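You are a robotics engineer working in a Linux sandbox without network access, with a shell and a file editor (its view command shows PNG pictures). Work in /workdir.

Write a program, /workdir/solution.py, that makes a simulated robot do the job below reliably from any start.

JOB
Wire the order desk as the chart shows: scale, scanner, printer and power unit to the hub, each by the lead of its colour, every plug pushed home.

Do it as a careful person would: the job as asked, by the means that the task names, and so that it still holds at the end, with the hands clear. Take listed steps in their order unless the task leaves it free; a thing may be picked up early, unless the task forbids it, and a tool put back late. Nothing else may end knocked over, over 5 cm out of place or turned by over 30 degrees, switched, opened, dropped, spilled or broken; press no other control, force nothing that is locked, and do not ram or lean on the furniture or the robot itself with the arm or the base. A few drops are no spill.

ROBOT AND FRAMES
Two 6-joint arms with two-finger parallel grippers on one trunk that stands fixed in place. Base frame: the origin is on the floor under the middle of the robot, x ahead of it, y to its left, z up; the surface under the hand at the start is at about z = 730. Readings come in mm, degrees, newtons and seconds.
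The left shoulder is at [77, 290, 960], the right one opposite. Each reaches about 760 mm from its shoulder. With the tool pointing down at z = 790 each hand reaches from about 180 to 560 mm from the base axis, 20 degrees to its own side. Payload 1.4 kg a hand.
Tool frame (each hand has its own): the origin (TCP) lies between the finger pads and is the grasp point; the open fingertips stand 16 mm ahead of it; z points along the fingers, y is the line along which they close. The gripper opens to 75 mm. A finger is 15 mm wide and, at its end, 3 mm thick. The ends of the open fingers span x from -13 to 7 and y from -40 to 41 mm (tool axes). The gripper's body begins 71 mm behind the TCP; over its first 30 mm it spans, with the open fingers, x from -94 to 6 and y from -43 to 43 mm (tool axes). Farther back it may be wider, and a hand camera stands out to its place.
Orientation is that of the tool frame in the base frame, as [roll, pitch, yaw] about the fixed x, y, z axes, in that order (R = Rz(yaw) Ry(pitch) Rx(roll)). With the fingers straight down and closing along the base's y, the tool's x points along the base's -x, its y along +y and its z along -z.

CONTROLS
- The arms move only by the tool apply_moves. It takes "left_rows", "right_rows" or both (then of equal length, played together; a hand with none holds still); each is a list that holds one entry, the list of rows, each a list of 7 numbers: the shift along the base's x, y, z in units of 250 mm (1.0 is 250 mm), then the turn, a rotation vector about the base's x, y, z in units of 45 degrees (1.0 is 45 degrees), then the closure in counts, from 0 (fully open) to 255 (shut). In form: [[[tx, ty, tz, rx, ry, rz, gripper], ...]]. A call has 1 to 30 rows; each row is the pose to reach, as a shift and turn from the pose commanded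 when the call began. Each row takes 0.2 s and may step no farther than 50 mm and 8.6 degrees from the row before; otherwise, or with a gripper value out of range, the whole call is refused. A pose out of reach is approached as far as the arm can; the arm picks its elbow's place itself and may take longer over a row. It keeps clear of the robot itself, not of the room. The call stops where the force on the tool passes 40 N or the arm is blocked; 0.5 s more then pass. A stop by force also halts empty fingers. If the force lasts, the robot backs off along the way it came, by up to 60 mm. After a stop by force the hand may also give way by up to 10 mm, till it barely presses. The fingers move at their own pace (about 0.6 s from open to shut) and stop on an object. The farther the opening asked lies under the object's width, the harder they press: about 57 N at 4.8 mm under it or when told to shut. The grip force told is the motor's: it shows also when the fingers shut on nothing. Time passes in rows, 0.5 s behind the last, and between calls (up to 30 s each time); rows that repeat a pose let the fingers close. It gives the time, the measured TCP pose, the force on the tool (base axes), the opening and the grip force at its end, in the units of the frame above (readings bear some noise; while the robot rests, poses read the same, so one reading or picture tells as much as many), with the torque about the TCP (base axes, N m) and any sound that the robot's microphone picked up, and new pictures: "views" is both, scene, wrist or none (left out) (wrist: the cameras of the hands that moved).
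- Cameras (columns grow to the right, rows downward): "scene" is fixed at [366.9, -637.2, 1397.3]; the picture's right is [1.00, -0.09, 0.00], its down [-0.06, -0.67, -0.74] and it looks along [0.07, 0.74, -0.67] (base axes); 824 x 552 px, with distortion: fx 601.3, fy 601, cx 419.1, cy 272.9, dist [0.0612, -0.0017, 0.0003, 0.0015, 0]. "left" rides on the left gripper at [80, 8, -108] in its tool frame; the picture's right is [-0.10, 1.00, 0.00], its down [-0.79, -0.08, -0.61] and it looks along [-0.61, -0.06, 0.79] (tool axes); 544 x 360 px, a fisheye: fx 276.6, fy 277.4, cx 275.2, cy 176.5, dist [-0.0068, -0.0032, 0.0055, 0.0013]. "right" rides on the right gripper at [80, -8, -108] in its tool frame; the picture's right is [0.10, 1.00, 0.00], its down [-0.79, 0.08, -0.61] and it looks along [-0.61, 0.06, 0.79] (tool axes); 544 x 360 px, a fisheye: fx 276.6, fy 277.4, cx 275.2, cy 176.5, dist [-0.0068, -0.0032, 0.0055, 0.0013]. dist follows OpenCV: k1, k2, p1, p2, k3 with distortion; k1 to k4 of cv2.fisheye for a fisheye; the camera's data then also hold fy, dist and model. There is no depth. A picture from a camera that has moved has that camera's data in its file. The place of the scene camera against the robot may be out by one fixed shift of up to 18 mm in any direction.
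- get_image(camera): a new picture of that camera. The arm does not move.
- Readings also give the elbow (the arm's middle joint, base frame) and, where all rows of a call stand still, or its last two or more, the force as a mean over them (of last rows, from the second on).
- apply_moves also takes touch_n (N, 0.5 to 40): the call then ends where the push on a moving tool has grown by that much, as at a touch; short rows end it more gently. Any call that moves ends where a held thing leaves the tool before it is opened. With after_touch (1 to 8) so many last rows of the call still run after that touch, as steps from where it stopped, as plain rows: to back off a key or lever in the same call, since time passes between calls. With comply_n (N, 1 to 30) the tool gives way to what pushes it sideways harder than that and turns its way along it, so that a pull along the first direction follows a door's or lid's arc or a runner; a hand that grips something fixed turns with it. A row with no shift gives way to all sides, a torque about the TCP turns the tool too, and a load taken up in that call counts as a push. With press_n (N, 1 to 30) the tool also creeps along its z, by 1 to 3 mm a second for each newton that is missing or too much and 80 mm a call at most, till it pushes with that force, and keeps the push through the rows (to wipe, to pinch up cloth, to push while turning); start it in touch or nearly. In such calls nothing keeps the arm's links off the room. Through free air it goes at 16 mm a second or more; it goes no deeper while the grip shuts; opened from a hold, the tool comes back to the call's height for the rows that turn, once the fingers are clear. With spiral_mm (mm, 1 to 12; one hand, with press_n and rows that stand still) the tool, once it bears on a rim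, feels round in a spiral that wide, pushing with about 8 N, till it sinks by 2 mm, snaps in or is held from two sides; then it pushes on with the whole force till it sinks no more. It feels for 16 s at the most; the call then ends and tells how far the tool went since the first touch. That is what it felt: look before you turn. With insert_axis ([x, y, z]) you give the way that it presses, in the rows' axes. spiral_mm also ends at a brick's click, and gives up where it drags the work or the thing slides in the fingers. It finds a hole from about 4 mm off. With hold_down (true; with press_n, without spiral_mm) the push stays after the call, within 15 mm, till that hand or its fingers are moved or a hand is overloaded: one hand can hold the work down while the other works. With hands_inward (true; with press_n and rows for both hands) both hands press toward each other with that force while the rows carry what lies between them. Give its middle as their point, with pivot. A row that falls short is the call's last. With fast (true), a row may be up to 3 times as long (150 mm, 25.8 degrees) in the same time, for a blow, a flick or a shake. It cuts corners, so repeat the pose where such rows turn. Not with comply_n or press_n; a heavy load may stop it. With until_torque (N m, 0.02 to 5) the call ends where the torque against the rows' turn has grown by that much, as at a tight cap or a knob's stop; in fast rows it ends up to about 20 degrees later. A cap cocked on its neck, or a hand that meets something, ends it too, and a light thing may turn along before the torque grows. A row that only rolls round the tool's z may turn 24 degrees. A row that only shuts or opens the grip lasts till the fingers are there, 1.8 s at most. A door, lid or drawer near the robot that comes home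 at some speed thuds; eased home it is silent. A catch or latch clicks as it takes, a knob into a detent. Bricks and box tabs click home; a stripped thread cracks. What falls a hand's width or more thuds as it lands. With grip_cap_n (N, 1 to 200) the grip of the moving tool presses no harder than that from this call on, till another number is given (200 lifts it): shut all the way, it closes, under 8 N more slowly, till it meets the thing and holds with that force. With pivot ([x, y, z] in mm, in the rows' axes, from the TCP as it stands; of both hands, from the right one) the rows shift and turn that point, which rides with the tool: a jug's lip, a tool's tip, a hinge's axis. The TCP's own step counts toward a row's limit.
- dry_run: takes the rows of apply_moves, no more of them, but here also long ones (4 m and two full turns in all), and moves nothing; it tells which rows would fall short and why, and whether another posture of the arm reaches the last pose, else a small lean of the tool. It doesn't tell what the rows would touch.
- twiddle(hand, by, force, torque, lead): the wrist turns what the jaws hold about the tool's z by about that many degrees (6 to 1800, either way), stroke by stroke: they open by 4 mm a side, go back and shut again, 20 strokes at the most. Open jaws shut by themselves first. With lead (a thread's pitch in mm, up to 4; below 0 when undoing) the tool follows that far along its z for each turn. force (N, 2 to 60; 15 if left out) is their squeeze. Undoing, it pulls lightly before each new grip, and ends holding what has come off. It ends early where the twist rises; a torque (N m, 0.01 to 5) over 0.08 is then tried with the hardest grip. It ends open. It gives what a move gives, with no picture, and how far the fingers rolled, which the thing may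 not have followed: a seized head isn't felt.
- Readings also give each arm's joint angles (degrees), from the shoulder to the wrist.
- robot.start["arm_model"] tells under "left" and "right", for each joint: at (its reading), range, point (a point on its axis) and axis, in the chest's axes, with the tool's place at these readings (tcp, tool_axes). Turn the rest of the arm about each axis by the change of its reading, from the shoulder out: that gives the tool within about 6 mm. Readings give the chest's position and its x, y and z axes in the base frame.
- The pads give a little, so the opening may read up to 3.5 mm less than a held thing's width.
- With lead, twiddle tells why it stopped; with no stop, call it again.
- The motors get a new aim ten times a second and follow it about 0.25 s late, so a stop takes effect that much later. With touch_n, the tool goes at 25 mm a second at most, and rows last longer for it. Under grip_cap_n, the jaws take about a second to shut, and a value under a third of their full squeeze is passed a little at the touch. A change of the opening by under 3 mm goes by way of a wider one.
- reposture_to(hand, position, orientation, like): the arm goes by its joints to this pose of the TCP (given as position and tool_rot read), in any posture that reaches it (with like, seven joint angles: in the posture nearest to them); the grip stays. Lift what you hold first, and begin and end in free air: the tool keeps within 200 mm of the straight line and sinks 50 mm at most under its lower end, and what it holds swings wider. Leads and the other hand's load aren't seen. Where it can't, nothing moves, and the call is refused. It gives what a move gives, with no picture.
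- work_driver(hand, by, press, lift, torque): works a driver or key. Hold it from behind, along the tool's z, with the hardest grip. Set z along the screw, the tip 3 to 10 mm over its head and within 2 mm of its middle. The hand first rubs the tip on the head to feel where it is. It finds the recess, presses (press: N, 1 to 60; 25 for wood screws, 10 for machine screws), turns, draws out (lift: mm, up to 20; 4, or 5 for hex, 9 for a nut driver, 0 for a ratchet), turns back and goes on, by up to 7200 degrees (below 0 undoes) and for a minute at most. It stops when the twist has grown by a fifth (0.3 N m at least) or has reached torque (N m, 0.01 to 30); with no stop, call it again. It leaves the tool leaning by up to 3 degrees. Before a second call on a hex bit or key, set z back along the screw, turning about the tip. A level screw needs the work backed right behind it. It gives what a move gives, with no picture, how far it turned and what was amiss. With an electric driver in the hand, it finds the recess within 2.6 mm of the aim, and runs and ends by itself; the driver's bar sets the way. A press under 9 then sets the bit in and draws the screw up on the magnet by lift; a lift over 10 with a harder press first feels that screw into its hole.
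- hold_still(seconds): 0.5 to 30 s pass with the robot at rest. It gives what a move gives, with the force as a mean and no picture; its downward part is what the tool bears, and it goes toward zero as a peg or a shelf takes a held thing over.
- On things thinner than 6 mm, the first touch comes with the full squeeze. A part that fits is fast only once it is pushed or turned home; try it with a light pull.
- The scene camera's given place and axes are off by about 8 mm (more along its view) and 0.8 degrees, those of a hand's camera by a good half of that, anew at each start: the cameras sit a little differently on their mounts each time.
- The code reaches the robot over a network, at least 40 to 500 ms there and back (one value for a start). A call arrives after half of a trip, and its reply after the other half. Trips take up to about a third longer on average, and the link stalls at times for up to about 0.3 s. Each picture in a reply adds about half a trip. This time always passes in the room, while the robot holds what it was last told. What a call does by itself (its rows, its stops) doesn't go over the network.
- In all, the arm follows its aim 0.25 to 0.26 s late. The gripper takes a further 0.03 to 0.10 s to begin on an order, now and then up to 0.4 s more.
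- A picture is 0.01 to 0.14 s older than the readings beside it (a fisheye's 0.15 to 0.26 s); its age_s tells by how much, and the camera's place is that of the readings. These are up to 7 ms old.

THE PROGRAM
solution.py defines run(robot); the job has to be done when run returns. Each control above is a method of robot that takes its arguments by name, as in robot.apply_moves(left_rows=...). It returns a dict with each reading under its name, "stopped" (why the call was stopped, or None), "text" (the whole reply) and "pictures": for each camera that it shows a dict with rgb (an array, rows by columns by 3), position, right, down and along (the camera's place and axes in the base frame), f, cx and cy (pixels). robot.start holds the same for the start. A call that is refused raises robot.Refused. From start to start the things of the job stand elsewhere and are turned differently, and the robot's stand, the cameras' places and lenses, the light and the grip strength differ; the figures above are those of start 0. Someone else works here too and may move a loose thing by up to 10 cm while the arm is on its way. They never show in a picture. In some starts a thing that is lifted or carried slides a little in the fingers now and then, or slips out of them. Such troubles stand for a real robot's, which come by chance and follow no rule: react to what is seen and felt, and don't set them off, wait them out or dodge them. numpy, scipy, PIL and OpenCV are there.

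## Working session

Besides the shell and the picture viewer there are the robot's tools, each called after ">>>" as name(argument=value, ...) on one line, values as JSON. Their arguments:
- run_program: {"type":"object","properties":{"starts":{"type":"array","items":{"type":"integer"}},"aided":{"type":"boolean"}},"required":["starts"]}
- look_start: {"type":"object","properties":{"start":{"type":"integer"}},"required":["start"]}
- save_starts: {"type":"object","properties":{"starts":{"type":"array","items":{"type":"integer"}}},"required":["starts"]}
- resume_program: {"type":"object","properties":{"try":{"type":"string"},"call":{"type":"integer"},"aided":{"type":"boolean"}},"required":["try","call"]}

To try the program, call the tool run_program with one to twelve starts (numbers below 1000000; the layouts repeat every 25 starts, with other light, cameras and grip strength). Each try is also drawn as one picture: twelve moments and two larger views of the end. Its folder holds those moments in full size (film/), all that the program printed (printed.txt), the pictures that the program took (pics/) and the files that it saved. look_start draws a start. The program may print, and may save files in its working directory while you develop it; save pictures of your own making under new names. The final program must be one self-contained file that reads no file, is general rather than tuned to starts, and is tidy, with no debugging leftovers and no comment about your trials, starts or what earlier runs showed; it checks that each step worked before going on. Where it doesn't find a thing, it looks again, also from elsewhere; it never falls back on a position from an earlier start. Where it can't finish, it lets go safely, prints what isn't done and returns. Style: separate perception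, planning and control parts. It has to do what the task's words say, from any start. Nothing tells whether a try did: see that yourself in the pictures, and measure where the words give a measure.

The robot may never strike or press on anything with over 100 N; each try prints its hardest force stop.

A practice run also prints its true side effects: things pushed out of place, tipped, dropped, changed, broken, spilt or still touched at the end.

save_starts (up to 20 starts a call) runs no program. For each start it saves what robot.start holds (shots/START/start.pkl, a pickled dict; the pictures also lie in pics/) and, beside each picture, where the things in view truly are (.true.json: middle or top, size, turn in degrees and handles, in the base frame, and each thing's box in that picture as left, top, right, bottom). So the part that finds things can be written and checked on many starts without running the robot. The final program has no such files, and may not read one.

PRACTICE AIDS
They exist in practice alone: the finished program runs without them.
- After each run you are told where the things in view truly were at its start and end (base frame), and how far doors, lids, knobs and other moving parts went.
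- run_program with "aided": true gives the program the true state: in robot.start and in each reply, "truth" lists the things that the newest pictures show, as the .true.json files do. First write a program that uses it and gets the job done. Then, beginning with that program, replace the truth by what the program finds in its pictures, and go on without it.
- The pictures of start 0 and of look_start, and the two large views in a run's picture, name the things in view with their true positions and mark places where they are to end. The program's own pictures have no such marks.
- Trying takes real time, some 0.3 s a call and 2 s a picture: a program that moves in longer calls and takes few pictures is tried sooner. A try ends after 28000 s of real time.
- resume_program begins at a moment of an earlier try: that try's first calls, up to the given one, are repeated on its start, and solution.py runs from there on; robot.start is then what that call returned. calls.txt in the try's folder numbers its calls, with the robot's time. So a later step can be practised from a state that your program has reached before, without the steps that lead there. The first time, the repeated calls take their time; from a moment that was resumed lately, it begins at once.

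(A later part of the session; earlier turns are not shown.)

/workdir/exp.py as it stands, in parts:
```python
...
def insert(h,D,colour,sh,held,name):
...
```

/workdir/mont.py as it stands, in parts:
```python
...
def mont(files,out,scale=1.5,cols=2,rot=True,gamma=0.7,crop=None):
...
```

```bash
cd /workdir; cat /tmp/syn0.txt; ls runs/041_start270; ls runs/041_start270/pics | wc -l; grep -n "" runs/041_start270/calls.txt | sed -n '300,330p' | cut -c1-200
```

```text
0 shoves 0 cross 0 MOVE:w/pow w/hub r/hub y/hub y/sca r/sca b/hub b/pri w/pow  [21.8s]
1 shoves 0 cross 0 MOVE:r/sca(4) w/hub r/hub y/hub y/sca r/sca b/hub b/pri w/pow  [22.0s]
2 shoves 0 cross 0 MOVE:b/hub(4) w/hub r/hub y/hub y/sca r/sca b/hub b/pri w/pow  [23.3s]
3 shoves 0 cross 0 MOVE:w/pow(5) w/hub r/hub y/hub y/sca r/sca b/hub b/pri w/pow  [21.2s]
4 shoves 0 cross 0 MOVE:r/sca(4) r/hub y/hub y/sca r/sca b/hub b/pri w/pow w/hub  [11.1s]
5 shoves 0 cross 2 w/hub y/sca r/hub y/hub r/sca b/hub b/pri w/pow  [1.5s]
6 shoves 0 cross 0 MOVE:y/hub(4) r/hub w/hub y/hub y/sca r/sca b/hub b/pri w/pow  [32.3s]
7 shoves 0 cross 1 MOVE:r/sca MOVE:w/hub r/hub y/hub y/sca r/sca b/hub b/pri w/hub DRAW:b/pri(8) w/pow  [149.8s]
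8 shoves 0 cross 0 r/hub y/hub y/sca r/sca b/hub b/pri w/hub w/pow  [2.1s]
9 shoves 0 cross 0 MOVE:r/sca MOVE:w/hub r/hub w/hub y/hub y/sca r/sca b/hub b/pri w/pow  [56.1s]
10 shoves 0 cross 2 MOVE:r/sca r/hub w/hub y/hub b/hub y/sca r/sca b/pri w/pow  [46.8s]
11 shoves 0 cross 0 r/hub y/hub b/hub y/sca r/sca b/pri w/pow w/hub  [2.7s]
12 shoves 0 cross 1 MOVE:y/hub(4) MOVE:w/pow MOVE:r/sca w/hub r/hub y/hub y/sca r/sca b/hub b/pri w/pow  [74.1s]
13 shoves 0 cross 1 MOVE:y/hub(8) r/hub w/hub y/sca y/hub r/sca b/hub b/pri w/pow  [45.5s]
14 shoves 0 cross 1 r/hub y/hub y/sca r/sca b/hub b/pri w/hub w/pow  [1.2s]
15 shoves 0 cross 2 DRAW:w/pow(7) r/hub b/hub w/hub y/hub y/sca r/sca b/pri w/pow  [24.6s]
16 shoves 0 cross 2 MOVE:w/pow(8) w/hub r/hub y/hub y/sca r/sca b/hub b/pri w/pow  [54.3s]
17 shoves 0 cross 2 MOVE:w/pow w/hub y/hub r/sca y/sca r/hub b/hub b/pri w/pow  [20.9s]
18 shoves 0 cross 2 MOVE:r/hub y/hub y/sca r/sca r/hub b/hub b/pri w/hub w/pow  [18.9s]
19 shoves 0 cross 1 r/hub y/hub y/sca r/sca b/hub w/hub b/pri w/pow  [1.3s]
20 shoves 0 cross 2 w/hub r/hub y/hub y/sca b/hub r/sca b/pri w/pow  [37.0s]
21 shoves 0 cross 0 w/hub y/hub y/sca r/hub r/sca b/hub b/pri w/pow  [1.3s]
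22 shoves 0 cross 2 w/hub r/hub y/hub y/sca r/sca b/hub b/pri w/pow  [20.7s]
23 shoves 0 cross 1 MOVE:r/sca r/hub w/hub y/hub y/sca r/sca b/hub b/pri w/pow  [21.0s]
24 shoves 0 cross 2 MOVE:w/pow MOVE:w/pow(5) w/hub r/hub y/hub y/sca r/sca b/hub b/pri w/pow  [56.9s]
25 shoves 0 cross 0 DRAW:w/pow(6) r/hub y/hub y/sca r/sca b/hub b/pri w/hub w/pow  [29.4s]
26 shoves 0 cross 3 MOVE:w/pow(4) MOVE:y/hub(4) MOVE:r/sca(4) r/hub y/hub b/hub y/sca r/sca b/pri w/hub w/pow  [43.3s]
27 shoves 0 cross 2 MOVE:w/pow(5) w/hub r/hub y/hub y/sca r/sca b/hub b/pri w/pow  [22.5s]
28 shoves 0 cross 0 MOVE:b/hub(4) w/hub r/hub y/hub y/sca r/sca b/hub b/pri w/pow  [22.5s]
29 shoves 0 cross 0 MOVE:w/pow w/hub r/hub y/hub y/sca r/sca b/hub b/pri w/pow  [21.6s]
30 shoves 0 cross 0 MOVE:w/pow w/hub r/hub y/hub y/sca r/sca b/hub b/pri w/pow  [20.2s]
31 shoves 0 cross 1 MOVE:b/pri MOVE:w/pow(4) w/hub r/hub b/hub y/hub y/sca r/sca b/pri w/pow  [23.2s]
32 shoves 0 cross 1 MOVE:w/pow(4) r/hub y/hub y/sca r/sca b/hub(4) b/pri w/pow w/hub  [19.1s]
33 shoves 0 cross 2 MOVE:r/sca(4) b/hub MOVE:w/hub(10) w/pow y/sca y/hub MOVE:r/hub r/sca r/hub(4) b/pri w/hub  [37.7s]
34 shoves 0 cross 3 MOVE:y/hub(4) r/hub y/hub y/sca r/sca b/hub b/pri w/hub w/pow  [17.5s]
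35 shoves 0 cross 2 MOVE:r/hub(4) y/hub y/sca r/sca r/hub(4) b/hub b/pri w/hub w/pow  [20.0s]
36 shoves 0 cross 0 w/hub y/hub y/sca r/sca b/hub r/hub b/pri w/pow  [1.2s]
37 shoves 0 cross 0 DRAW:y/hub(6) r/hub w/hub y/hub b/hub y/sca r/sca b/pri w/pow  [18.9s]
38 shoves 0 cross 3 y/sca r/hub y/hub(5) r/sca b/hub b/pri w/pow w/hub  [19.7s]
39 shoves 0 cross 1 w/hub r/hub y/hub y/sca r/sca b/hub b/pri w/pow  [1.3s]
calls.txt
film
film.png
pics
printed.txt
solution.py
428
300:300 617.5 s get_image
301:301 620.2 s apply_moves
302:302 621.6 s apply_moves
303:303 623.9 s apply_moves
304:304 625.1 s apply_moves
305:305 627.3 s apply_moves
306:306 628.6 s apply_moves
307:307 630.4 s apply_moves
308:308 631.8 s apply_moves
309:309 633.4 s apply_moves
310:310 634.3 s apply_moves
311:311 635.9 s apply_moves
312:312 637.9 s apply_moves
313:313 638.0 s get_image
314:314 640.5 s apply_moves
315:315 640.5 s get_image
316:316 653.3 s apply_moves
317:317 653.3 s get_image
318:318 655.0 s apply_moves
319:319 655.9 s apply_moves
320:320 656.0 s get_image
321:321 657.5 s apply_moves
322:322 658.5 s apply_moves
323:323 658.5 s get_image
324:324 659.9 s apply_moves
325:325 662.3 s apply_moves
326:326 662.3 s get_image
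327:327 664.1 s apply_moves
328:328 664.2 s get_image
329:329 666.6 s apply_moves
330:330 668.0 s apply_moves
```

View /workdir/runs/041_start270/film.png

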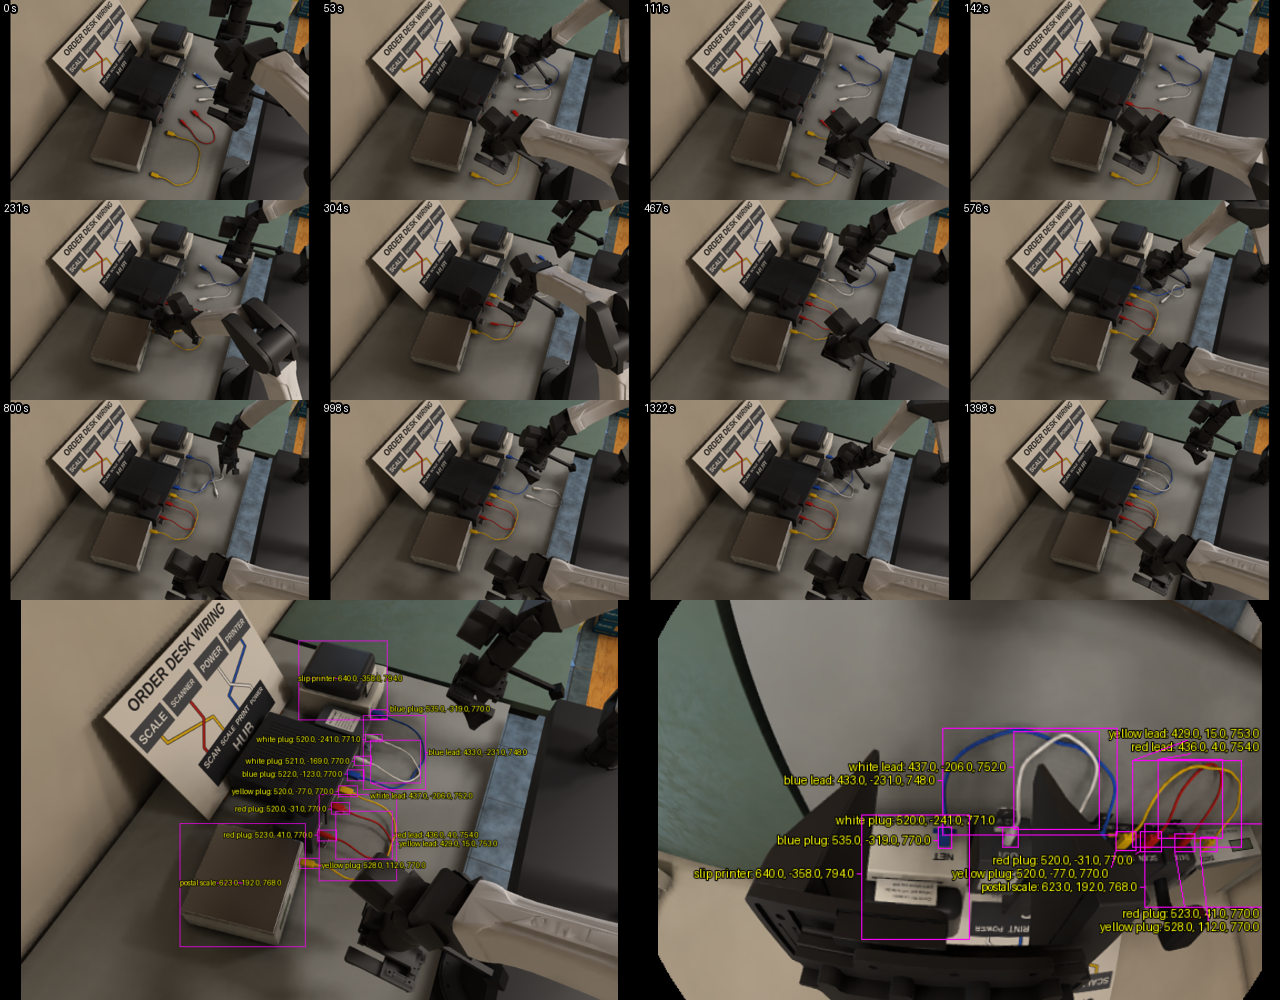

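View /workdir/runs/041_start260/film.png

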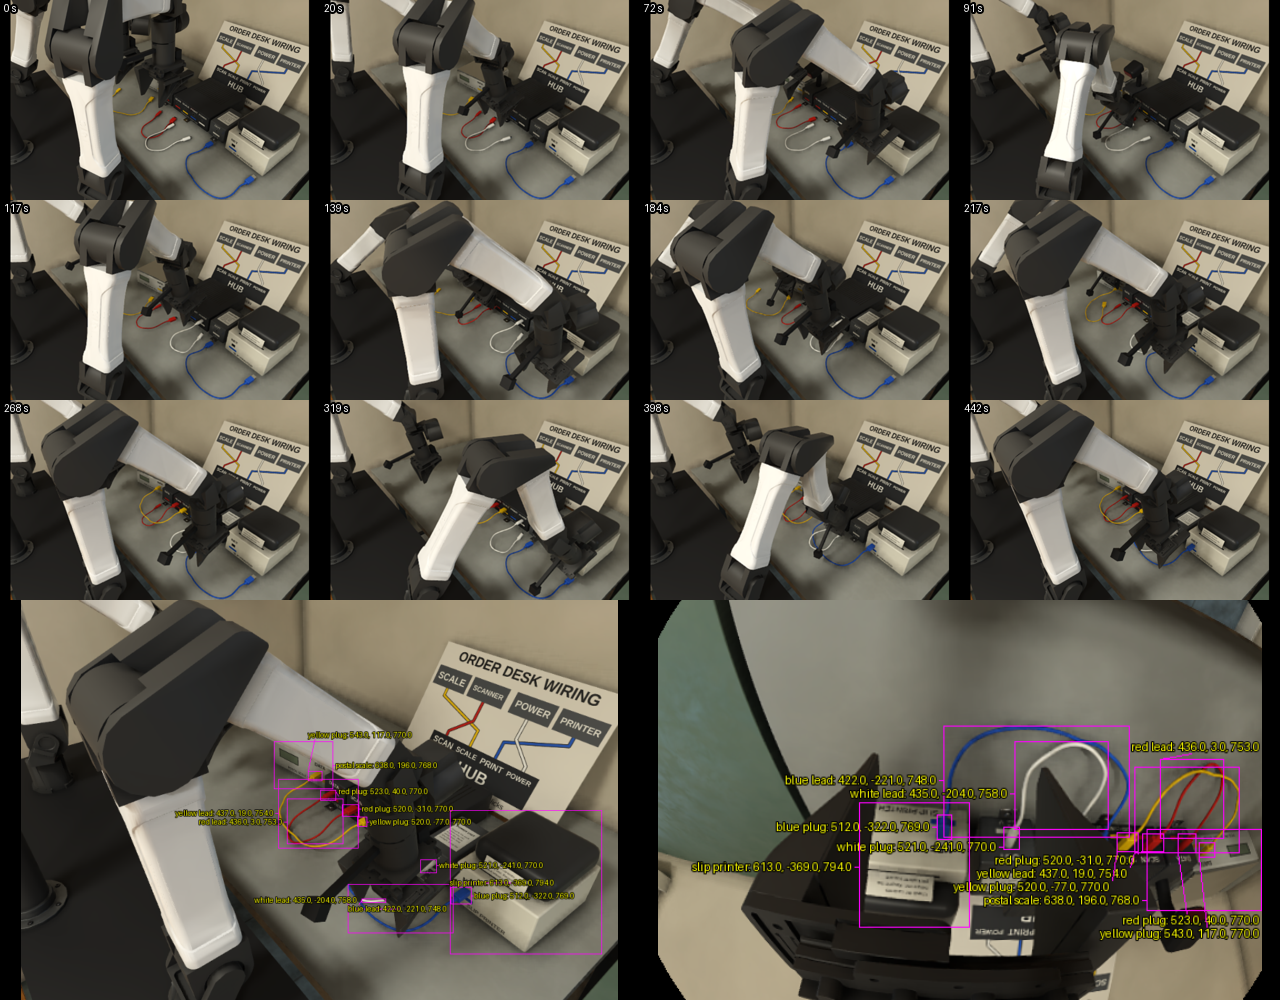

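```bash
cd /workdir && ls runs/041_start270/pics | sed -n '250,262p'; ls runs/041_start260/pics | tail -24 | grep png; awk '$2>820 && $2<1060' runs/041_start270/calls.txt | grep get_image | awk '{printf "%s@%s ", $1,$2}'; cat mont.py
```

```text
495_right.png
497_right.json
497_right.png
507_right.json
507_right.png
509_right.json
509_right.png
511_right.json
511_right.png
513_right.json
513_right.png
515_right.json
515_right.png
281_right.png
283_right.png
286_right.png
289_right.png
293_right.png
295_right.png
308_left.png
311_left.png
314_left.png
317_right.png
319_right.png
321_right.png
416@832.0 419@834.9 422@838.0 425@843.5 431@850.5 433@852.9 435@867.6 438@870.1 442@873.9 445@880.0 451@886.6 453@889.2 455@901.1 465@914.9 467@917.4 469@929.0 471@931.8 473@934.4 475@945.8 477@948.5 479@951.0 481@962.0 483@964.7 485@967.2 487@978.7 489@981.6 491@984.0 493@995.2 495@998.1 497@1000.5 499@1012.7 502@1015.5 505@1018.2 508@1022.1 510@1024.1 523@1046.1 525@1048.7 import sys,cv2,numpy as np
def mont(files,out,scale=1.5,cols=2,rot=True,gamma=0.7,crop=None):
    ims=[]
    for f in files:
        im=cv2.imread(f) if isinstance(f,str) else f
        if rot: im=im[::-1,::-1]
        if crop: im=im[crop[1]:crop[3],crop[0]:crop[2]]
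        im=(255*(im/255.)**gamma).astype(np.uint8)
        im=cv2.resize(im,None,fx=scale,fy=scale,interpolation=cv2.INTER_CUBIC)
        if isinstance(f,str): cv2.putText(im,f.split('/')[-1],(5,18),0,0.6,(0,255,255),1)
        ims.append(im)
    while len(ims)%cols: ims.append(np.zeros_like(ims[0]))
    cv2.imwrite(out,np.vstack([np.hstack(ims[i:i+cols]) for i in range(0,len(ims),cols)]))
```

```bash
cd /workdir && sed -n 45,262p src/h_find.py
```

```text
    R = heading(yaw)
    return Pose(R, np.array([middle[0], middle[1], DESK_Z + shape.height / 2 + 0.4]) + R[:, 0] * shape.length / 2)


def draw_boxes(canvas, view, boxes):
    """Fills what convex things (given by their corners) hide of a picture."""
    for corners in boxes:
        inner = np.linspace(0, 1, 5)[:, None, None, None]
        points = view.camera.into((corners[:, None] * inner + corners[None] * (1 - inner)).reshape(-1, 3))
        points = points[points[:, 2] > 0.25 * np.linalg.norm(points, axis=1)]
        if len(points) > 3:
            fill_hull(canvas, view.lens.pixel(points))


def covers(view, desk):
    """For each colour, how much of each pixel its lead covers; and which pixels show the bare desk or leads."""
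    blocked = view.hidden.astype(np.uint8)
    draw_boxes(blocked, view, desk.boxes())
    rays = view.lens.rays @ view.camera.R.T
    ground = view.camera.p + rays * ((DESK_Z - view.camera.p[2]) / np.minimum(rays[..., 2], -1e-3))[..., None]
    local = desk.pose("bank").into(ground)
    clear = (blocked == 0) & (local[..., 0] > -300) & (local[..., 0] < 90) & (np.abs(local[..., 1] - 30) < 480)
    found, coloured = {}, np.zeros_like(clear)
    for colour in ("red", "yellow", "blue"):
        tinted = (cv2.GaussianBlur(tints(view)[colour], (0, 0), 0.8) > 0.17) & clear
        strength = contrast(view, colour)
        full = cv2.dilate(cv2.GaussianBlur(strength, (0, 0), 1.0), np.ones((9, 9)))
        found[colour] = np.clip((strength / np.maximum(full, 0.25) - 0.2) / 0.45, 0, 1) * tinted
        coloured |= tinted
    pale = cv2.GaussianBlur(contrast(view, "white"), (0, 0), 0.6)
    bare = clear & ~ndimage.binary_dilation(coloured, iterations=3) & (pale > 0.5)
    for _ in range(3):
        plain = cv2.GaussianBlur(pale * bare, (0, 0), 12) / (cv2.GaussianBlur(bare.astype(np.float32), (0, 0), 12) + 1e-4)
        strength = pale / np.maximum(plain, 0.5) - 1
        bare &= ~ndimage.binary_dilation(strength > 0.15, iterations=2)
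    full = cv2.dilate(strength * clear, np.ones((9, 9)))
    found["white"] = np.clip((strength / np.maximum(full, 0.4) - 0.2) / 0.4, 0, 1) * (clear & ~coloured)
    for port in filter(desk.knows, desk.seated):
        mask = np.zeros_like(blocked)
        fill_hull(mask, view.pixel(desk.socket(port).out(port.shape.body * [1.1, 1.3, 1.3])))
        found[port.colour][mask > 0] = 0
    return {colour: cover.astype(np.float32) for colour, cover in found.items()}, clear


def from_above(view, image, low, size, grain=1.0, z=DESK_Z + 5.0):
    """A picture laid out on a level: rows run along x, columns along y, from the corner `low`."""
    x, y = np.meshgrid(*(low[k] + grain * np.arange(size[k]) for k in (0, 1)), indexing="ij")
    return sample(image, view.pixel(np.stack([x, y, np.full_like(x, z)], -1)))


def plug_stencil(shape, yaw, ray, half=36):
    """Weights that score a lying plug's look from above along a ray: its parts count for, their surround against."""
    pose = lying(shape, (0, 0), yaw)
    parts = []
    for points in (shape.body, np.vstack([shape.boot, shape.tail]), shape.tail * [-1, 1, 1] - [shape.length, 0, 0]):
        points = pose.out(points)
        flat = points[:, :2] + ray[:2] * ((DESK_Z + 5.0 - points[:, 2]) / ray[2])[:, None]
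        canvas = np.zeros((2 * half + 1,) * 2, np.uint8)
        fill_hull(canvas, flat[:, ::-1] + half)
        parts.append(canvas)
    body, tail, nose = parts
    disc = cv2.getStructuringElement(cv2.MORPH_ELLIPSE, (9, 9))
    surround = cv2.dilate(body, disc) & ~body & ~cv2.dilate(tail, disc[2:7, 2:7]) & 1
    tail = tail & ~body & 1
    return sum(weight * part.astype(np.float32) / max(int(part.sum()), 1)
               for weight, part in ((0.8, body), (0.2, tail), (-0.8, surround), (-0.2, nose)))


def trails(view, cover, shape, pose):
    """How plainly a lead leaves a plug at its rear and not at its tip: 1 if so, -1 if the other way round."""
    angles, radii = np.meshgrid(np.radians(np.arange(-44, 45, 2)), (33, 37, 41, 45))
    fan = np.stack([radii * np.cos(angles), radii * np.sin(angles), np.full(radii.shape, 2.0 - shape.height / 2)], -1)
    rear, tip = (sample(cover, view.pixel(pose.out(fan * [way, 1, 1] - [shape.length / 2, 0, 0]))).max(1).mean() for way in (-1, 1))
    return rear - tip


def find_plugs(view, cover, colour, shapes):
    """The lying plugs of one colour in a picture. For each place, every shape that may lie there."""
    low = view.camera.p[:2] - 400
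    top = from_above(view, cover, low, (800, 800))
    thick = cv2.GaussianBlur(top, (0, 0), 4.0)
    peaks = np.argwhere((thick == cv2.dilate(thick, np.ones((25, 25)))) & (thick > 0.5))
    top = np.pad(top, 48)
    plugs, tried = [], []
    for row, column in peaks[np.argsort(-thick[tuple(peaks.T)])]:
        spot = np.array([low[0] + row, low[1] + column, DESK_Z + 5.0])
        ray = spot - view.camera.p
        grain = ray @ ray / -ray[2] / view.lens.f[0]
        if grain > 2.3 or len(tried) > 7 or any(np.linalg.norm(other - spot) < 10 for other in tried):
            continue
        tried.append(spot)
        window = top[row:row + 97, column:column + 97]
        for shape in shapes:
            def match(yaw):
                scores = cv2.matchTemplate(window, plug_stencil(shape, yaw, ray), cv2.TM_CCORR)
                return scores.max(), yaw, np.unravel_index(np.argmax(scores), scores.shape)

            coarse = sorted(map(match, range(-180, 180, 15)), reverse=True)
            other_way = next(entry for entry in coarse if abs(wrap(entry[1] - coarse[0][1])) > 120)
            fits = []
            for _, yaw, _ in (coarse[0], other_way):
                score, yaw, at = max(map(match, range(yaw - 9, yaw + 10, 3)))
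                if score > 0.4:
                    pose = lying(shape, spot[:2] + at - 12, yaw)
                    pose, share = fit_plug(view, colour, shape, pose, (3, 1.5, 6, 5, 4, 0.3), (6, 4, 2) if grain < 1.5 else (4, 2))
                    score = 0.5 * (score + share) + 0.1 * (trails(view, cover, shape, pose) - 1)
                    fits.append(Plug(colour, shape, pose, score - 0.06 * (pose.R[0, 0] < -0.3), grain))
            plugs += sorted(fits, key=lambda plug: plug.score)[-1:]
    return [plug for plug in plugs if plug.score > 0.55]


def refound(view, plug, doubt):
    """A lying plug as a new picture shows it, within about `doubt` mm of where it was; or None."""
    pose, share = fit_plug(view, plug.colour, plug.shape, plug.pose, (2, 1, 2 * doubt, doubt, doubt, 0.3), (2 + 2 * doubt, 3, 2))
    return replace(plug, pose=pose, score=share) if share > 0.65 else None


def filled(view, desk, port):
    """Whether a picture shows a plug in a port's socket; None where it cannot tell."""
    socket = desk.socket(port)
    eye = socket.into(view.camera.p)
    if not view.located or np.linalg.norm(eye) > 340 or abs(eye[1]) > -0.9 * eye[0]:
        return None
    if sum(count for name, count in view.good.items() if FRONTS[name].body == FRONTS[port.device].body) < 2:
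        return None
    reach = min(14.0, -11 * eye[0] / max(eye[2], 1.0))
    body = [(x, y, port.shape.height / 2 - 1) for x in np.linspace(-reach, -3, 5) for y in (-2.5, 0, 2.5)]
    pixels = view.pixel(socket.out(body + [(0, y, z) for y in (-14, 14) for z in (2, 5)]))
    if not view.lens.holds(pixels, 3).all() or sample(ndimage.binary_dilation(view.hidden, iterations=3) * 1.0, pixels[None]).any():
        return None
    values = sample(contrast(view, port.colour), pixels[None])[0]
    excess = np.median(values[:len(body)]) - np.median(values[len(body):])
    return True if excess > 0.3 else False if excess < 0.2 else None


def find_seated(view, desk, port):
    """The plug in a port's socket, which may stand out of it or askew, or None."""
    best = None
    for out, yaw in ((0, 0), (4, 0), (8, 0), (1, 10), (1, -10)):
        if yaw and best.score > 0.8:
            break
        guess = desk.socket(port) @ Pose(heading(yaw), [-out, -yaw / 6, 0])
        pose, share = fit_plug(view, port.colour, port.shape, guess, (0.5, 1, 3 if yaw else 1, 3, 0.7, 0.7), (3, 2))
        if best is None or share > best.score + 0.2 * (yaw != 0):
            best = Plug(port.colour, port.shape, pose, share)
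    return best if best.score > 0.45 else None


def standing_out(view, desk, port):
    """How far a plug's shoulder stands out of its socket; None unless a picture shows it well from behind."""
    socket = desk.socket(port)
    plug = find_seated(view, desk, port) if abs(socket.into(view.camera.p)[1]) < 60 else None
    if plug is None or plug.score < 0.65:
        return None
    corners = plug.pose.out([(0, side * port.shape.width / 2, 0) for side in (-1, 1)])
    return port.shape.sunk - socket.into(corners)[:, 0].min()


class Sighting:
    """What one picture shows of the leads that lie on the desk, and of the sockets: whether each is filled, and how deep."""

    def __init__(self, view, desk, colours=tuple(WIRING)):
        self.view = view
        self.covers, self.clear = covers(view, desk)
        self.plugs = []
        for colour in colours:
            shapes = {port.shape for port in PORTS if port.colour == colour and port not in desk.seated}
            self.plugs += find_plugs(view, self.covers[colour], colour, shapes) if shapes else []
        self.miss_maps = {colour: self._miss_map(colour) for colour in colours}
        sockets = {port: filled(view, desk, port) for port in filter(desk.knows, PORTS)}
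        self.sockets = {port: seen for port, seen in sockets.items() if seen is not None}
        gaps = {port: standing_out(view, desk, port) for port in desk.seated if sockets.get(port)}
        self.gaps = {port: gap for port, gap in gaps.items() if gap is not None}

    def _miss_map(self, colour):
        own = self.covers[colour]
        far = cv2.distanceTransform((own < 0.5).astype(np.uint8), cv2.DIST_L2, 3)
        miss = 0.5 * np.clip(1 - cv2.GaussianBlur(own, (0, 0), 1.5) / 0.8, 0, 1) + 0.5 * np.minimum(far / 10, 1)
        others = cv2.dilate(sum(cover for other, cover in self.covers.items() if other != colour), np.ones((3, 3)))
        seen = cv2.erode((self.clear & self.view.lens.usable).astype(np.float32), np.ones((5, 5)))
        return np.dstack([np.where(others > 0.5, np.minimum(miss, 0.45), miss), seen])

    def misses(self, colour, points):
        """How little a lead of this colour shows at some points (0 to 1), and how well this picture tells."""
        miss, seen = sample(self.miss_maps[colour], self.view.pixel(points)[None])[0].T
        return miss, seen * np.clip((330 - np.linalg.norm((points - self.view.camera.p)[:, :2], axis=1)) / 120, 0, 1)


def seen_again(view, desk, plug):
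    """A lying plug as a closer picture shows it; None if it has gone, or turns out to be of another kind."""
    found = [other for other in Sighting(view, desk, [plug.colour]).plugs
             if np.linalg.norm(other.middle - plug.middle) < 30 and (other.score > 0.75 or other.pose.R[:, 0] @ plug.pose.R[:, 0] > 0.8)]
    tracked = refound(view, plug, 3.0)
    if tracked is not None:
        found.append(replace(tracked, score=0.85 * tracked.score))
    best = max(found, key=lambda other: other.score + 0.08 * (other.shape is plug.shape), default=None)
    return best if best is not None and best.shape is plug.shape else None


def loose_plugs(sightings, ports):
    """The plugs for these ports, as {port: plug}. Of two like plugs the left one is for the left port."""
    chosen = {}
    for colour in WIRING:
        wanted = [port for port in ports if port.colour == colour]
        seen = [plug for sighting in sightings for plug in sighting.plugs if plug.colour == colour]
        options = [[None] + [plug for plug in seen if plug.shape is port.shape] for port in wanted]
        best, pick = 0.0, ()
        for plugs in itertools.product(*options):
            found = [plug for plug in plugs if plug is not None]
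            if len(found) == 2 and np.linalg.norm(found[0].middle - found[1].middle) < 18:
                continue
            merit = sum(plug.score - 0.08 * plug.grain - 0.4 for plug in found)
            if merit > best:
                best, pick = merit, plugs
        if len(pick) == 2 and wanted[0].shape is wanted[1].shape and None not in pick:
            pick = sorted(pick, key=lambda plug: -plug.middle[1])
        chosen.update({port: plug for port, plug in zip(wanted, pick) if plug is not None})
    return chosen
```

```bash
cd /workdir && cat > /tmp/m1.py <<'EOF'
import glob,sys
sys.path.insert(0,'/workdir')
from mont import mont
fs=sorted(glob.glob('runs/041_start270/pics/*.png'),key=lambda f:int(f.split('/')[-1].split('_')[0]))
print([f.split('/')[-1] for f in fs[118:150]])
sel=[f for f in fs if 491<=int(f.split('/')[-1].split('_')[0])<=515][:6]
mont(sel,'v/a.png',scale=1.15,cols=2)
fs=sorted(glob.glob('runs/041_start260/pics/*.png'),key=lambda f:int(f.split('/')[-1].split('_')[0]))
mont(fs[-2:],'v/b.png',scale=1.2,cols=2)
EOF
python /tmp/m1.py; sed -n 75,171p src/h_lead.py
```

```text
['474_right.png', '476_right.png', '479_right.png', '483_right.png', '486_right.png', '492_right.png', '495_right.png', '497_right.png', '507_right.png', '509_right.png', '511_right.png', '513_right.png', '515_right.png', '518_right.png', '520_right.png', '522_right.png', '524_right.png', '526_right.png', '528_right.png', '530_right.png', '532_right.png', '534_right.png', '536_right.png', '539_right.png', '541_right.png', '543_right.png', '546_right.png', '549_right.png', '552_right.png', '554_right.png', '567_right.png', '569_right.png']

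def feel_along(sightings, desk, port, plug, links, kept=600):
    """The likeliest ways of a lead from a plug's boot, in links of a 24th of it: their points, last yaws and costs."""
    length, rest = LEAD_LENGTH[port.colour] / 24, REST_BENDS[port.colour] * (0.5 if port == ENDS[port.colour][0] else -0.5)
    bends = np.radians(np.arange(-40.0, 41, 5))
    reaches = np.array([70.0, 95, 125, 170] if plug.raised else [1e-3])
    ways = np.tile(plug.boot, (len(reaches), 1, 1))
    yaws, costs = np.full(len(reaches), np.radians(yaw_of(-plug.pose.R[:, 0]))), np.zeros(len(reaches))
    for link in range(links):
        parent, bend = (grid.ravel() for grid in np.meshgrid(np.arange(len(ways)), bends))
        yaw, points = yaws[parent] + bend, ways[parent, -1]
        points[:, :2] += length * np.stack([np.cos(yaw), np.sin(yaw)], 1)
        points[:, 2] = DESK_Z + sag((link + 1) * length, reaches[parent])
        cost = (costs[parent] + 1.5 * (bend - np.interp(link / 2, range(len(rest)), rest)) ** 2
                + lead_misses(sightings, port.colour, points) + 2 * (desk.distances(points) < 0))
        order = np.argsort(cost)
        cells = np.round(np.column_stack([points / 3, yaw / 0.2]))[order] @ [1e9, 1e6, 1e3, 1]
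        best = order[np.sort(np.unique(cells, return_index=True)[1])[:kept]]
        ways = np.concatenate([ways[parent[best]], points[best, None]], 1)
        yaws, costs, reaches = yaw[best], cost[best], reaches[parent[best]]
    return ways, yaws, costs


def trace_between(sightings, desk, ends):
    """The lead between its two plugs, felt out from both."""
    (out, out_yaws, out_costs), (back, back_yaws, back_costs) = (feel_along(sightings, desk, *end, 12) for end in ends.items())
    apart = np.linalg.norm((out[:, None, -1] - back[None, :, -1]) * [1, 1, 0.5], axis=-1)
    kink = np.radians(wrap(np.degrees(out_yaws[:, None] - back_yaws) + 180))
    first, second = np.unravel_index(np.argmin(out_costs[:, None] + back_costs + apart / 8 + 1.5 * kink ** 2), apart.shape)
    joint = (out[first, -1] + back[second, -1]) / 2
    return Lead(list(ends.values()), np.vstack([out[first, :-1], joint, back[second, -2::-1]]))


def trace_from(sightings, desk, port, plug):
    """The lead from its one known plug. The other plug is guessed, and has no score."""
    curve, shape = feel_along(sightings, desk, port, plug, 24)[0][0], MATE[port].shape
    way = unit(curve[-1] - curve[-2])
    guess = Plug(port.colour, shape, lying(shape, curve[-1] + way * (Shape.BOOT + shape.length / 2), yaw_of(way)), score=0.0)
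    return Lead([plug, guess], curve) if port == ENDS[port.colour][0] else Lead([guess, plug], curve[::-1])


def unbroken(sighting, lead, run, half=18):
    """Whether a picture shows a lead in one piece round a place on it; None where it does not show both sides."""
    pixels = sighting.view.pixel(lead.at(run + np.arange(-40, 41, 2.0)))
    corner = np.round(pixels[len(pixels) // 2]).astype(int) - half
    window = cv2.getRectSubPix(sighting.covers[lead.colour], (2 * half + 1,) * 2, tuple(map(float, corner + half)))
    pieces = cv2.connectedComponents((window > 0.5).astype(np.uint8))[1]
    if not pieces.any():
        return None
    away, nearest = ndimage.distance_transform_edt(pieces == 0, return_indices=True)
    inside = np.round(pixels - corner).astype(int)
    inside = inside[(np.abs(inside - half) <= half - 2).all(1)]
    sides = inside[[0, -1]][:, ::-1].T
    if away[tuple(sides)].max() > 6:
        return None
    first, last = pieces[tuple(nearest[:, sides[0], sides[1]])]
    return first == last


def chance_under(sightings, lead, other, runs):
    """The chance that a lead passes under another at a crossing: the upper one shows unbroken there."""
    votes = np.clip((other.at(runs[1])[2] - lead.at(runs[0])[2]) / 10, -0.9, 0.9)
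    for sighting in sightings:
        seen = crossings(sighting.view.pixel(lead.points), sighting.view.pixel(other.points))[:, :2] * Lead.SPACING
        for mine, theirs in seen[np.abs(seen - runs).max(1) < 30]:
            whole = unbroken(sighting, lead, mine), unbroken(sighting, other, theirs)
            if None not in whole:
                votes += int(whole[1]) - int(whole[0])
            elif True in whole:
                votes += 0.4 if whole[1] else -0.4
    return float(np.clip(0.5 + 0.6 * votes, 0, 1))


def find_leads(sightings, desk, plugs):
    """The leads of which a plug is known, by colour. `plugs` are the loose ones."""
    known = {**plugs, **{port: seated_plug(desk, port) for port in filter(desk.knows, desk.seated)}}
    leads = {}
    for colour, ports in ENDS.items():
        ends = {port: known[port] for port in ports if port in known}
        if ends:
            leads[colour] = trace_between(sightings, desk, ends) if len(ends) == 2 else trace_from(sightings, desk, *ends.popitem())
    for lead, other in itertools.combinations(leads.values(), 2):
        for runs in crossings(lead.points, other.points)[:, :2] * Lead.SPACING:
            chance = chance_under(sightings, lead, other, runs)
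            lead.dips.append((other.colour, runs[0], chance))
            other.dips.append((lead.colour, runs[1], 1 - chance))
    return leads


def unclear_spots(sightings, leads):
    """The places where a loose lead meets another, or may meet it, and the pictures do not tell which lies on top."""
    for lead, other in itertools.permutations(leads.values(), 2):
        if lead.loose_ports:
            yield from (lead.at(run) for colour, run, chance in lead.dips if colour == other.colour and 0.2 < chance < 0.8)
            near = np.linalg.norm(lead.points[:, None, :2] - other.points[:, :2], axis=-1).min(1) < 15
            seen = sum(sighting.misses(lead.colour, lead.points)[1] for sighting in sightings)
            yield from lead.points[near & ndimage.binary_erosion(seen < 0.2, iterations=2)]
```

View /workdir/v/a.png

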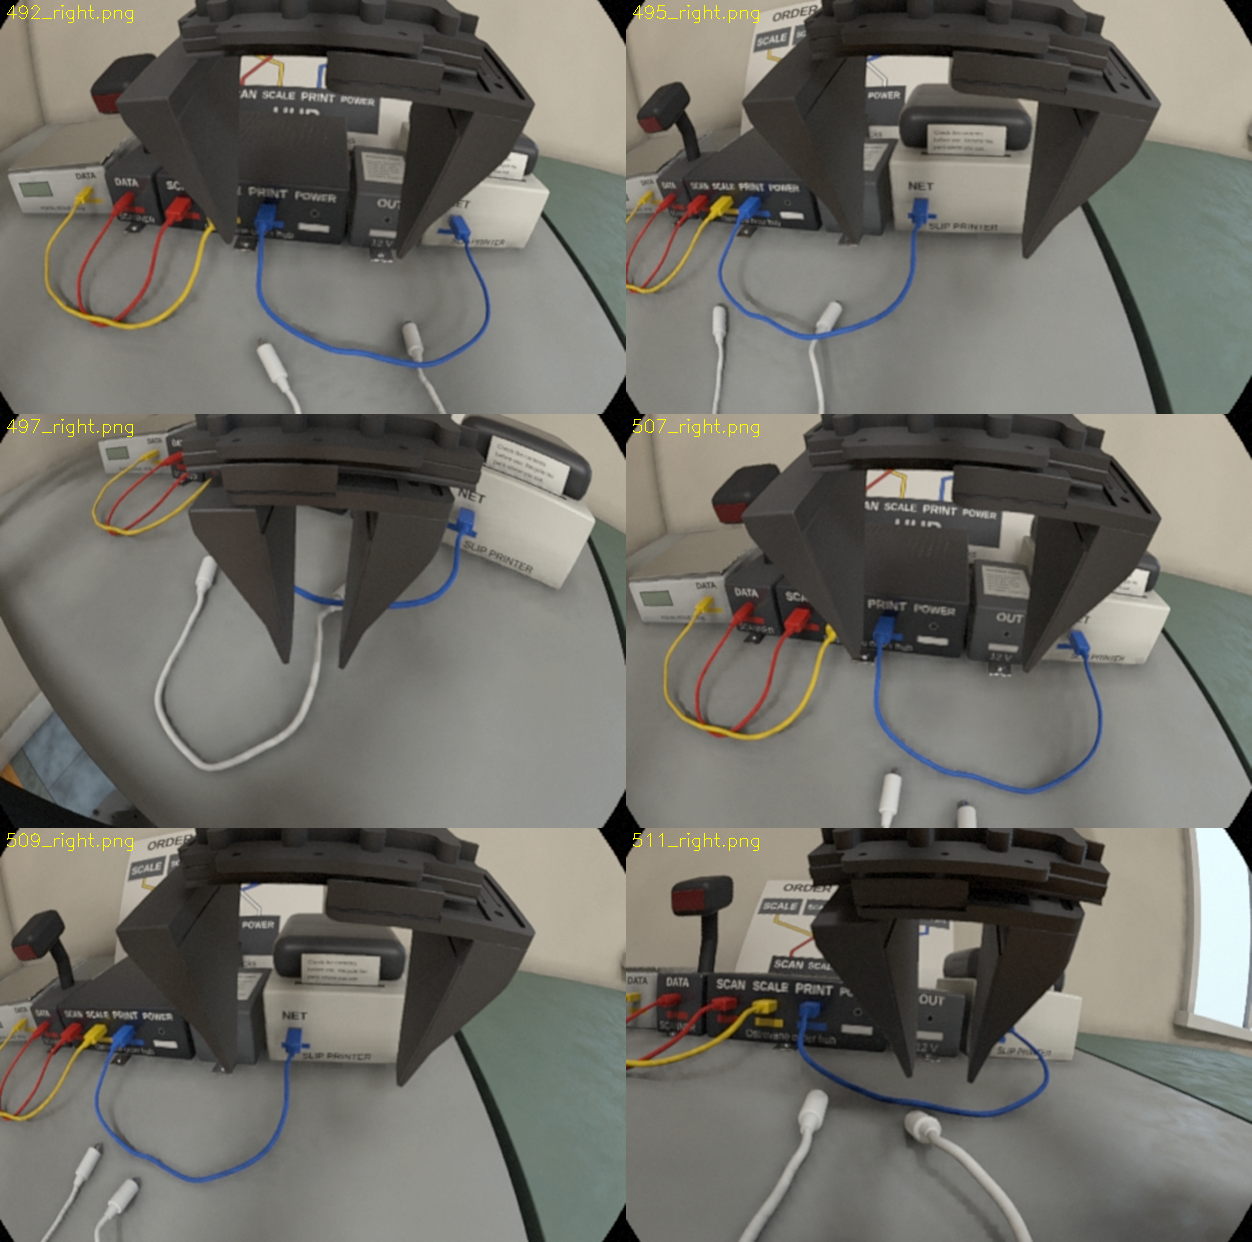

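View /workdir/v/b.png

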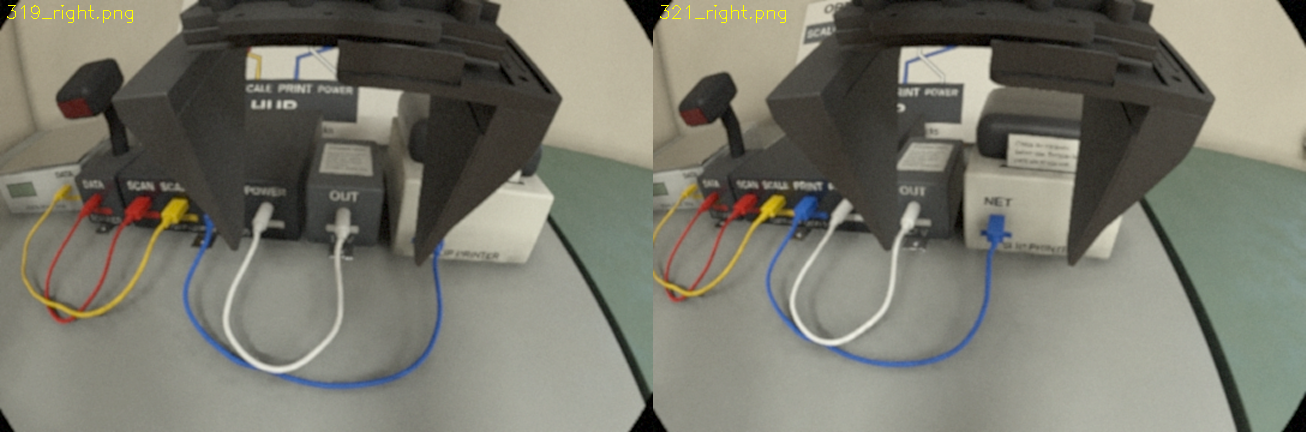

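```bash
cd /workdir && cat src/c_view.py | sed -n 1,82p; cat src/g_plugs.py; cat runs/041_start270/pics/511_right.json; head -c 1500 mom.py
```

```text
# ======================================================================================
# Perception: cameras
# ======================================================================================

class Lens:
    """Fisheye projection of a hand camera, with the ray of every pixel."""

    def __init__(self, picture):
        self.f = np.array([picture["f"], picture["fy"]])
        self.c = np.array([picture["cx"], picture["cy"]])
        self.k = np.asarray(picture["dist"], float)
        self.height, self.width = picture["rgb"].shape[:2]
        grid = np.stack(np.meshgrid(np.arange(self.width), np.arange(self.height)), -1)
        self.rays = self.ray(grid)
        self.usable = np.linalg.norm(grid - self.c, axis=-1) < 0.535 * self.width

    def _stretch(self, angle):
        a = angle * angle
        return 1 + a * (self.k[0] + a * (self.k[1] + a * (self.k[2] + a * self.k[3])))

    def pixel(self, points):
        radius = np.hypot(points[..., 0], points[..., 1]) + 1e-9
        angle = np.minimum(np.arctan2(radius, points[..., 2]), 1.7)
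        return points[..., :2] * (angle * self._stretch(angle) / radius)[..., None] * self.f + self.c

    def ray(self, pixels):
        flat = (np.asarray(pixels, float) - self.c) / self.f
        radius = np.linalg.norm(flat, axis=-1) + 1e-9
        angle = radius
        for _ in range(5):
            angle = radius / self._stretch(angle)
        return np.concatenate([flat * (np.sin(angle) / radius)[..., None], np.cos(angle)[..., None]], -1)

    def holds(self, pixels, margin=0.0):
        return ((pixels[..., 0] >= margin) & (pixels[..., 0] <= self.width - 1 - margin)
                & (pixels[..., 1] >= margin) & (pixels[..., 1] <= self.height - 1 - margin)
                & (np.linalg.norm(pixels - self.c, axis=-1) < 0.535 * self.width - margin))


def read_tool(reply, side):
    R = Rotation.from_euler("xyz", reply[side + "_tool_rot"], degrees=True).as_matrix()
    return Pose(R, reply[side + "_position"])


def read_camera(picture):
    axes = np.array([picture["right"], picture["down"], picture["along"]], float).T
    return Pose(Rotation.from_matrix(axes).as_matrix(), picture["position"])


class View:
    """One picture of a hand camera. `camera` is the best estimate of where it truly was."""

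    def __init__(self, lens, picture, tool, gap):
        self.lens = lens
        self.rgb = picture["rgb"].astype(np.float32)
        self.read = read_camera(picture)
        self.camera = self.read
        self.tool = tool
        self.gap = gap
        self.located = False
        self.good = {}
        self.balanced = self.tints = None
        self.hidden = self.covered = np.zeros(self.rgb.shape[:2], bool)
        self.bright = self.rgb.max(2)
        self.dark = 255.0 - self.rgb.min(2)

    def pixel(self, points):
        return self.lens.pixel(self.camera.into(points))

    def on_level(self, pixels, z):
        rays = self.lens.ray(pixels) @ self.camera.R.T
        return self.camera.p + rays * ((z - self.camera.p[2]) / np.minimum(rays[..., 2], -1e-3))[..., None]


def sample(image, pixels, outside=0.0):
    """Bilinear values of an image at an array of pixels."""
    grid = np.ascontiguousarray(pixels, np.float32)
    grid = grid.reshape(-1, grid.shape[-2], 2)
    values = cv2.remap(image, grid, None, cv2.INTER_LINEAR, borderValue=outside)
    return values.reshape(pixels.shape[:-1] + image.shape[2:])


# ======================================================================================
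# Perception: plugs
# ======================================================================================

def contrast(view, colour):
    """A picture in which a lead of this colour is brighter than anything round it."""
    tints(view)
    r, g, b = np.moveaxis(view.balanced, -1, 0)
    mixes = {"red": lambda: r - (g + b) / 2, "yellow": lambda: (r + g) / 2 - b,
             "blue": lambda: b - r, "white": lambda: np.minimum(np.minimum(r, g), b)}
    return np.ascontiguousarray(mixes[colour](), np.float32)


def crossed(view, colour):
    """The pixels in and next to things of the other bright colours, where this colour's edges cannot be seen."""
    others = np.max([tint for other, tint in tints(view).items() if other not in (colour, "white")], axis=0)
    return cv2.dilate((others > 0.25).astype(np.uint8), np.ones((5, 5), np.uint8)) > 0


def outline(view, shape, pose, count=56):
    """Points of the body's silhouette: (points in the plug's frame, their pixels, outward normals)."""
    pixels = view.pixel(pose.out(shape.body))
    ring = cv2.convexHull(pixels.astype(np.float32), returnPoints=False).ravel()
    ring = np.r_[ring, ring[0]]
    run = np.r_[0, np.cumsum(np.linalg.norm(np.diff(pixels[ring], axis=0), axis=1))]
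    at = (np.arange(count) + 0.5) * run[-1] / count
    points = np.stack([np.interp(at, run, axis) for axis in shape.body[ring].T], 1)
    ahead, behind = (np.stack([np.interp((at + d) % run[-1], run, axis) for axis in pixels[ring].T], 1) for d in (1, -1))
    normals = unit(ahead - behind)[:, ::-1] * [1, -1]
    pixels = view.pixel(pose.out(points))
    normals *= np.sign(((pixels - pixels.mean(0)) * normals).sum())
    boot = cv2.convexHull(view.pixel(pose.out(np.vstack([shape.boot, shape.tail]))).astype(np.float32))
    free = np.array([cv2.pointPolygonTest(boot, (float(x), float(y)), True) < -1.5 for x, y in pixels + normals])
    return points[free], pixels[free], normals[free]


def find_edges(view, image, blind, shape, pose, reach):
    """Where the silhouette is seen: (points in the plug's frame, seen pixels, normals), and the share seen."""
    points, pixels, normals = outline(view, shape, pose)
    usable = view.lens.holds(pixels, reach + 2) & (sample(blind, pixels[None])[0] == 0)
    points, pixels, normals = points[usable], pixels[usable], normals[usable]
    if len(points) < 8:
        return None, 0.0
    steps = np.arange(-reach - 2, reach + 2.01, 0.25)
    along = normals[:, ::-1] * [1, -1]
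    profiles = sum(sample(image, pixels[:, None] + normals[:, None] * steps[:, None] + along[:, None] * side)
                   for side in (-1, 0, 1)) / 3
    fall = -ndimage.gaussian_filter1d(profiles, 3.0, axis=1, order=1)[:, 7:-7] * 4
    steps = steps[7:-7]
    best = np.argmax(fall * np.exp(-0.5 * (steps / (1.2 * reach)) ** 2), axis=1)
    rows = np.arange(len(best))
    for _ in range(4):
        best = np.clip(best, 1, len(steps) - 2)
        best += np.argmax(np.stack([fall[rows, best + d] for d in (-1, 0, 1)]), 0) - 1
    inner = (best > 0) & (best < len(steps) - 1)
    best = np.clip(best, 1, len(steps) - 2)
    before, peak, after = (fall[rows, best + d] for d in (-1, 0, 1))
    offsets = steps[best] + 0.125 * np.clip((after - before) / np.maximum(2 * peak - before - after, 1e-9), -1, 1)
    strong = inner & (peak > max(0.12 * np.percentile(peak, 75), 0.02))
    return (points[strong], (pixels + normals * offsets[:, None])[strong], normals[strong]), len(points)


def fit_plug(view, colour, shape, guess, doubt, reaches, held=False):
    """Fits a plug's pose to its silhouette in a picture.

    `doubt` is the spread of the guess in the plug's own axes: three turns about the middle of its
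    body, three shifts. Blur may swell the silhouette a little. Returns the pose and the share of
    the silhouette that agrees with it.
    """
    middle = np.array([-shape.length * (0.63 if held else 0.5), 0, 0])
    image = contrast(view, colour)
    blind = ((view.hidden & (not held)) | crossed(view, colour)).astype(np.float32)
    information = np.diag(1 / np.r_[doubt, 0.4 if held else 0.1] ** 2)
    x, share = np.zeros(7), 0.0

    def posed(x):
        return guess @ Pose().nudged(x[:6], middle)

    def misses(x):
        points, pixels, normals = edges
        return (((view.pixel(posed(x).out(points)) - pixels) * normals).sum(1)[:, None] + x[6]) / 0.5

    for reach in reaches:
        edges, count = find_edges(view, image, blind, shape, posed(x), reach)
        if edges is None or not len(edges[0]):
            return guess, 0.0
        x, _ = least_squares(misses, x, information, np.zeros(7), 4, 0.7 * reach)
        share = (np.abs(misses(x)) < 1.6).sum() / count
    return posed(x), float(share)
{"position": [214.9, -177.0, 805.5], "right": [0.2152, 0.9744, -0.0646], "down": [0.1427, 0.034, 0.9892], "along": [0.9661, -0.2222, -0.1318], "f": 276.6, "cx": 275.2, "cy": 176.5, "fy": 277.4, "dist": [-0.0068, -0.0032, 0.0055, 0.0013], "model": "fisheye", "age_s": 0.177}"""planning moments of a run"""
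exec(open('/workdir/rv.py').read())
import re
def nm(q): return '%s/%s'%(q.colour[0],q.device[:3])
def note_options(*s): pass
def note_costs(*a): pass
def moments(name,only=None):
    r=Run(name);text=open(r.d+'/log.txt').read().splitlines();keep={};cache={};out=[]
    instep=False
    for i,l in enumerate(text):
        if l.startswith('CHECKPOINT'):
            if instep and ys:
                ys.append(lasty);keep={k:n for k,n in keep.items() if not min(ys)-260<r.by[n]['read'][1][1]<max(ys)+260}
            instep=False
        m=re.match(r'\s+#\d+ t=\d+ \w \d+ \[([-\d.]+), ([-\d.]+)',l)
        if m: lasty=float(m[2])
        m=re.match(r'\s+look #(\d+)',l)
        if m and not instep:
            n=int(m[1]);L=r.by[n]
            if L['gap']>70 and 'bank' in L['names']: keep[L['side'],round(L['read'][1][1]/25)]=n;last=n
        if l.startswith('STEP'):
            instep=True;m=re.match(r'STEP #(\d+).*?\[ *([-\d]+)\. +([-\d]+)\.',l)
            ys=[float(m[3])] if m else [300.]
            if not m: continue
            if only is not None and int(m[1]) not in only: continue
            D=r.view(max(k for k in r.by if k<=int(m[1]))).desk
            for n in keep.values():
                if n not in cache: v=r.view(n);cache[n]=Sighting(v,v.desk)
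            S=[cache[n] for n in keep.values()]
            yield dict(n=int(m[1]),desk=D,sightings=S,plugs=loose_plugs(S,[p for p in PORTS if p not in D.seated]),line=l,run=r,truth=r.by[last]['t
```

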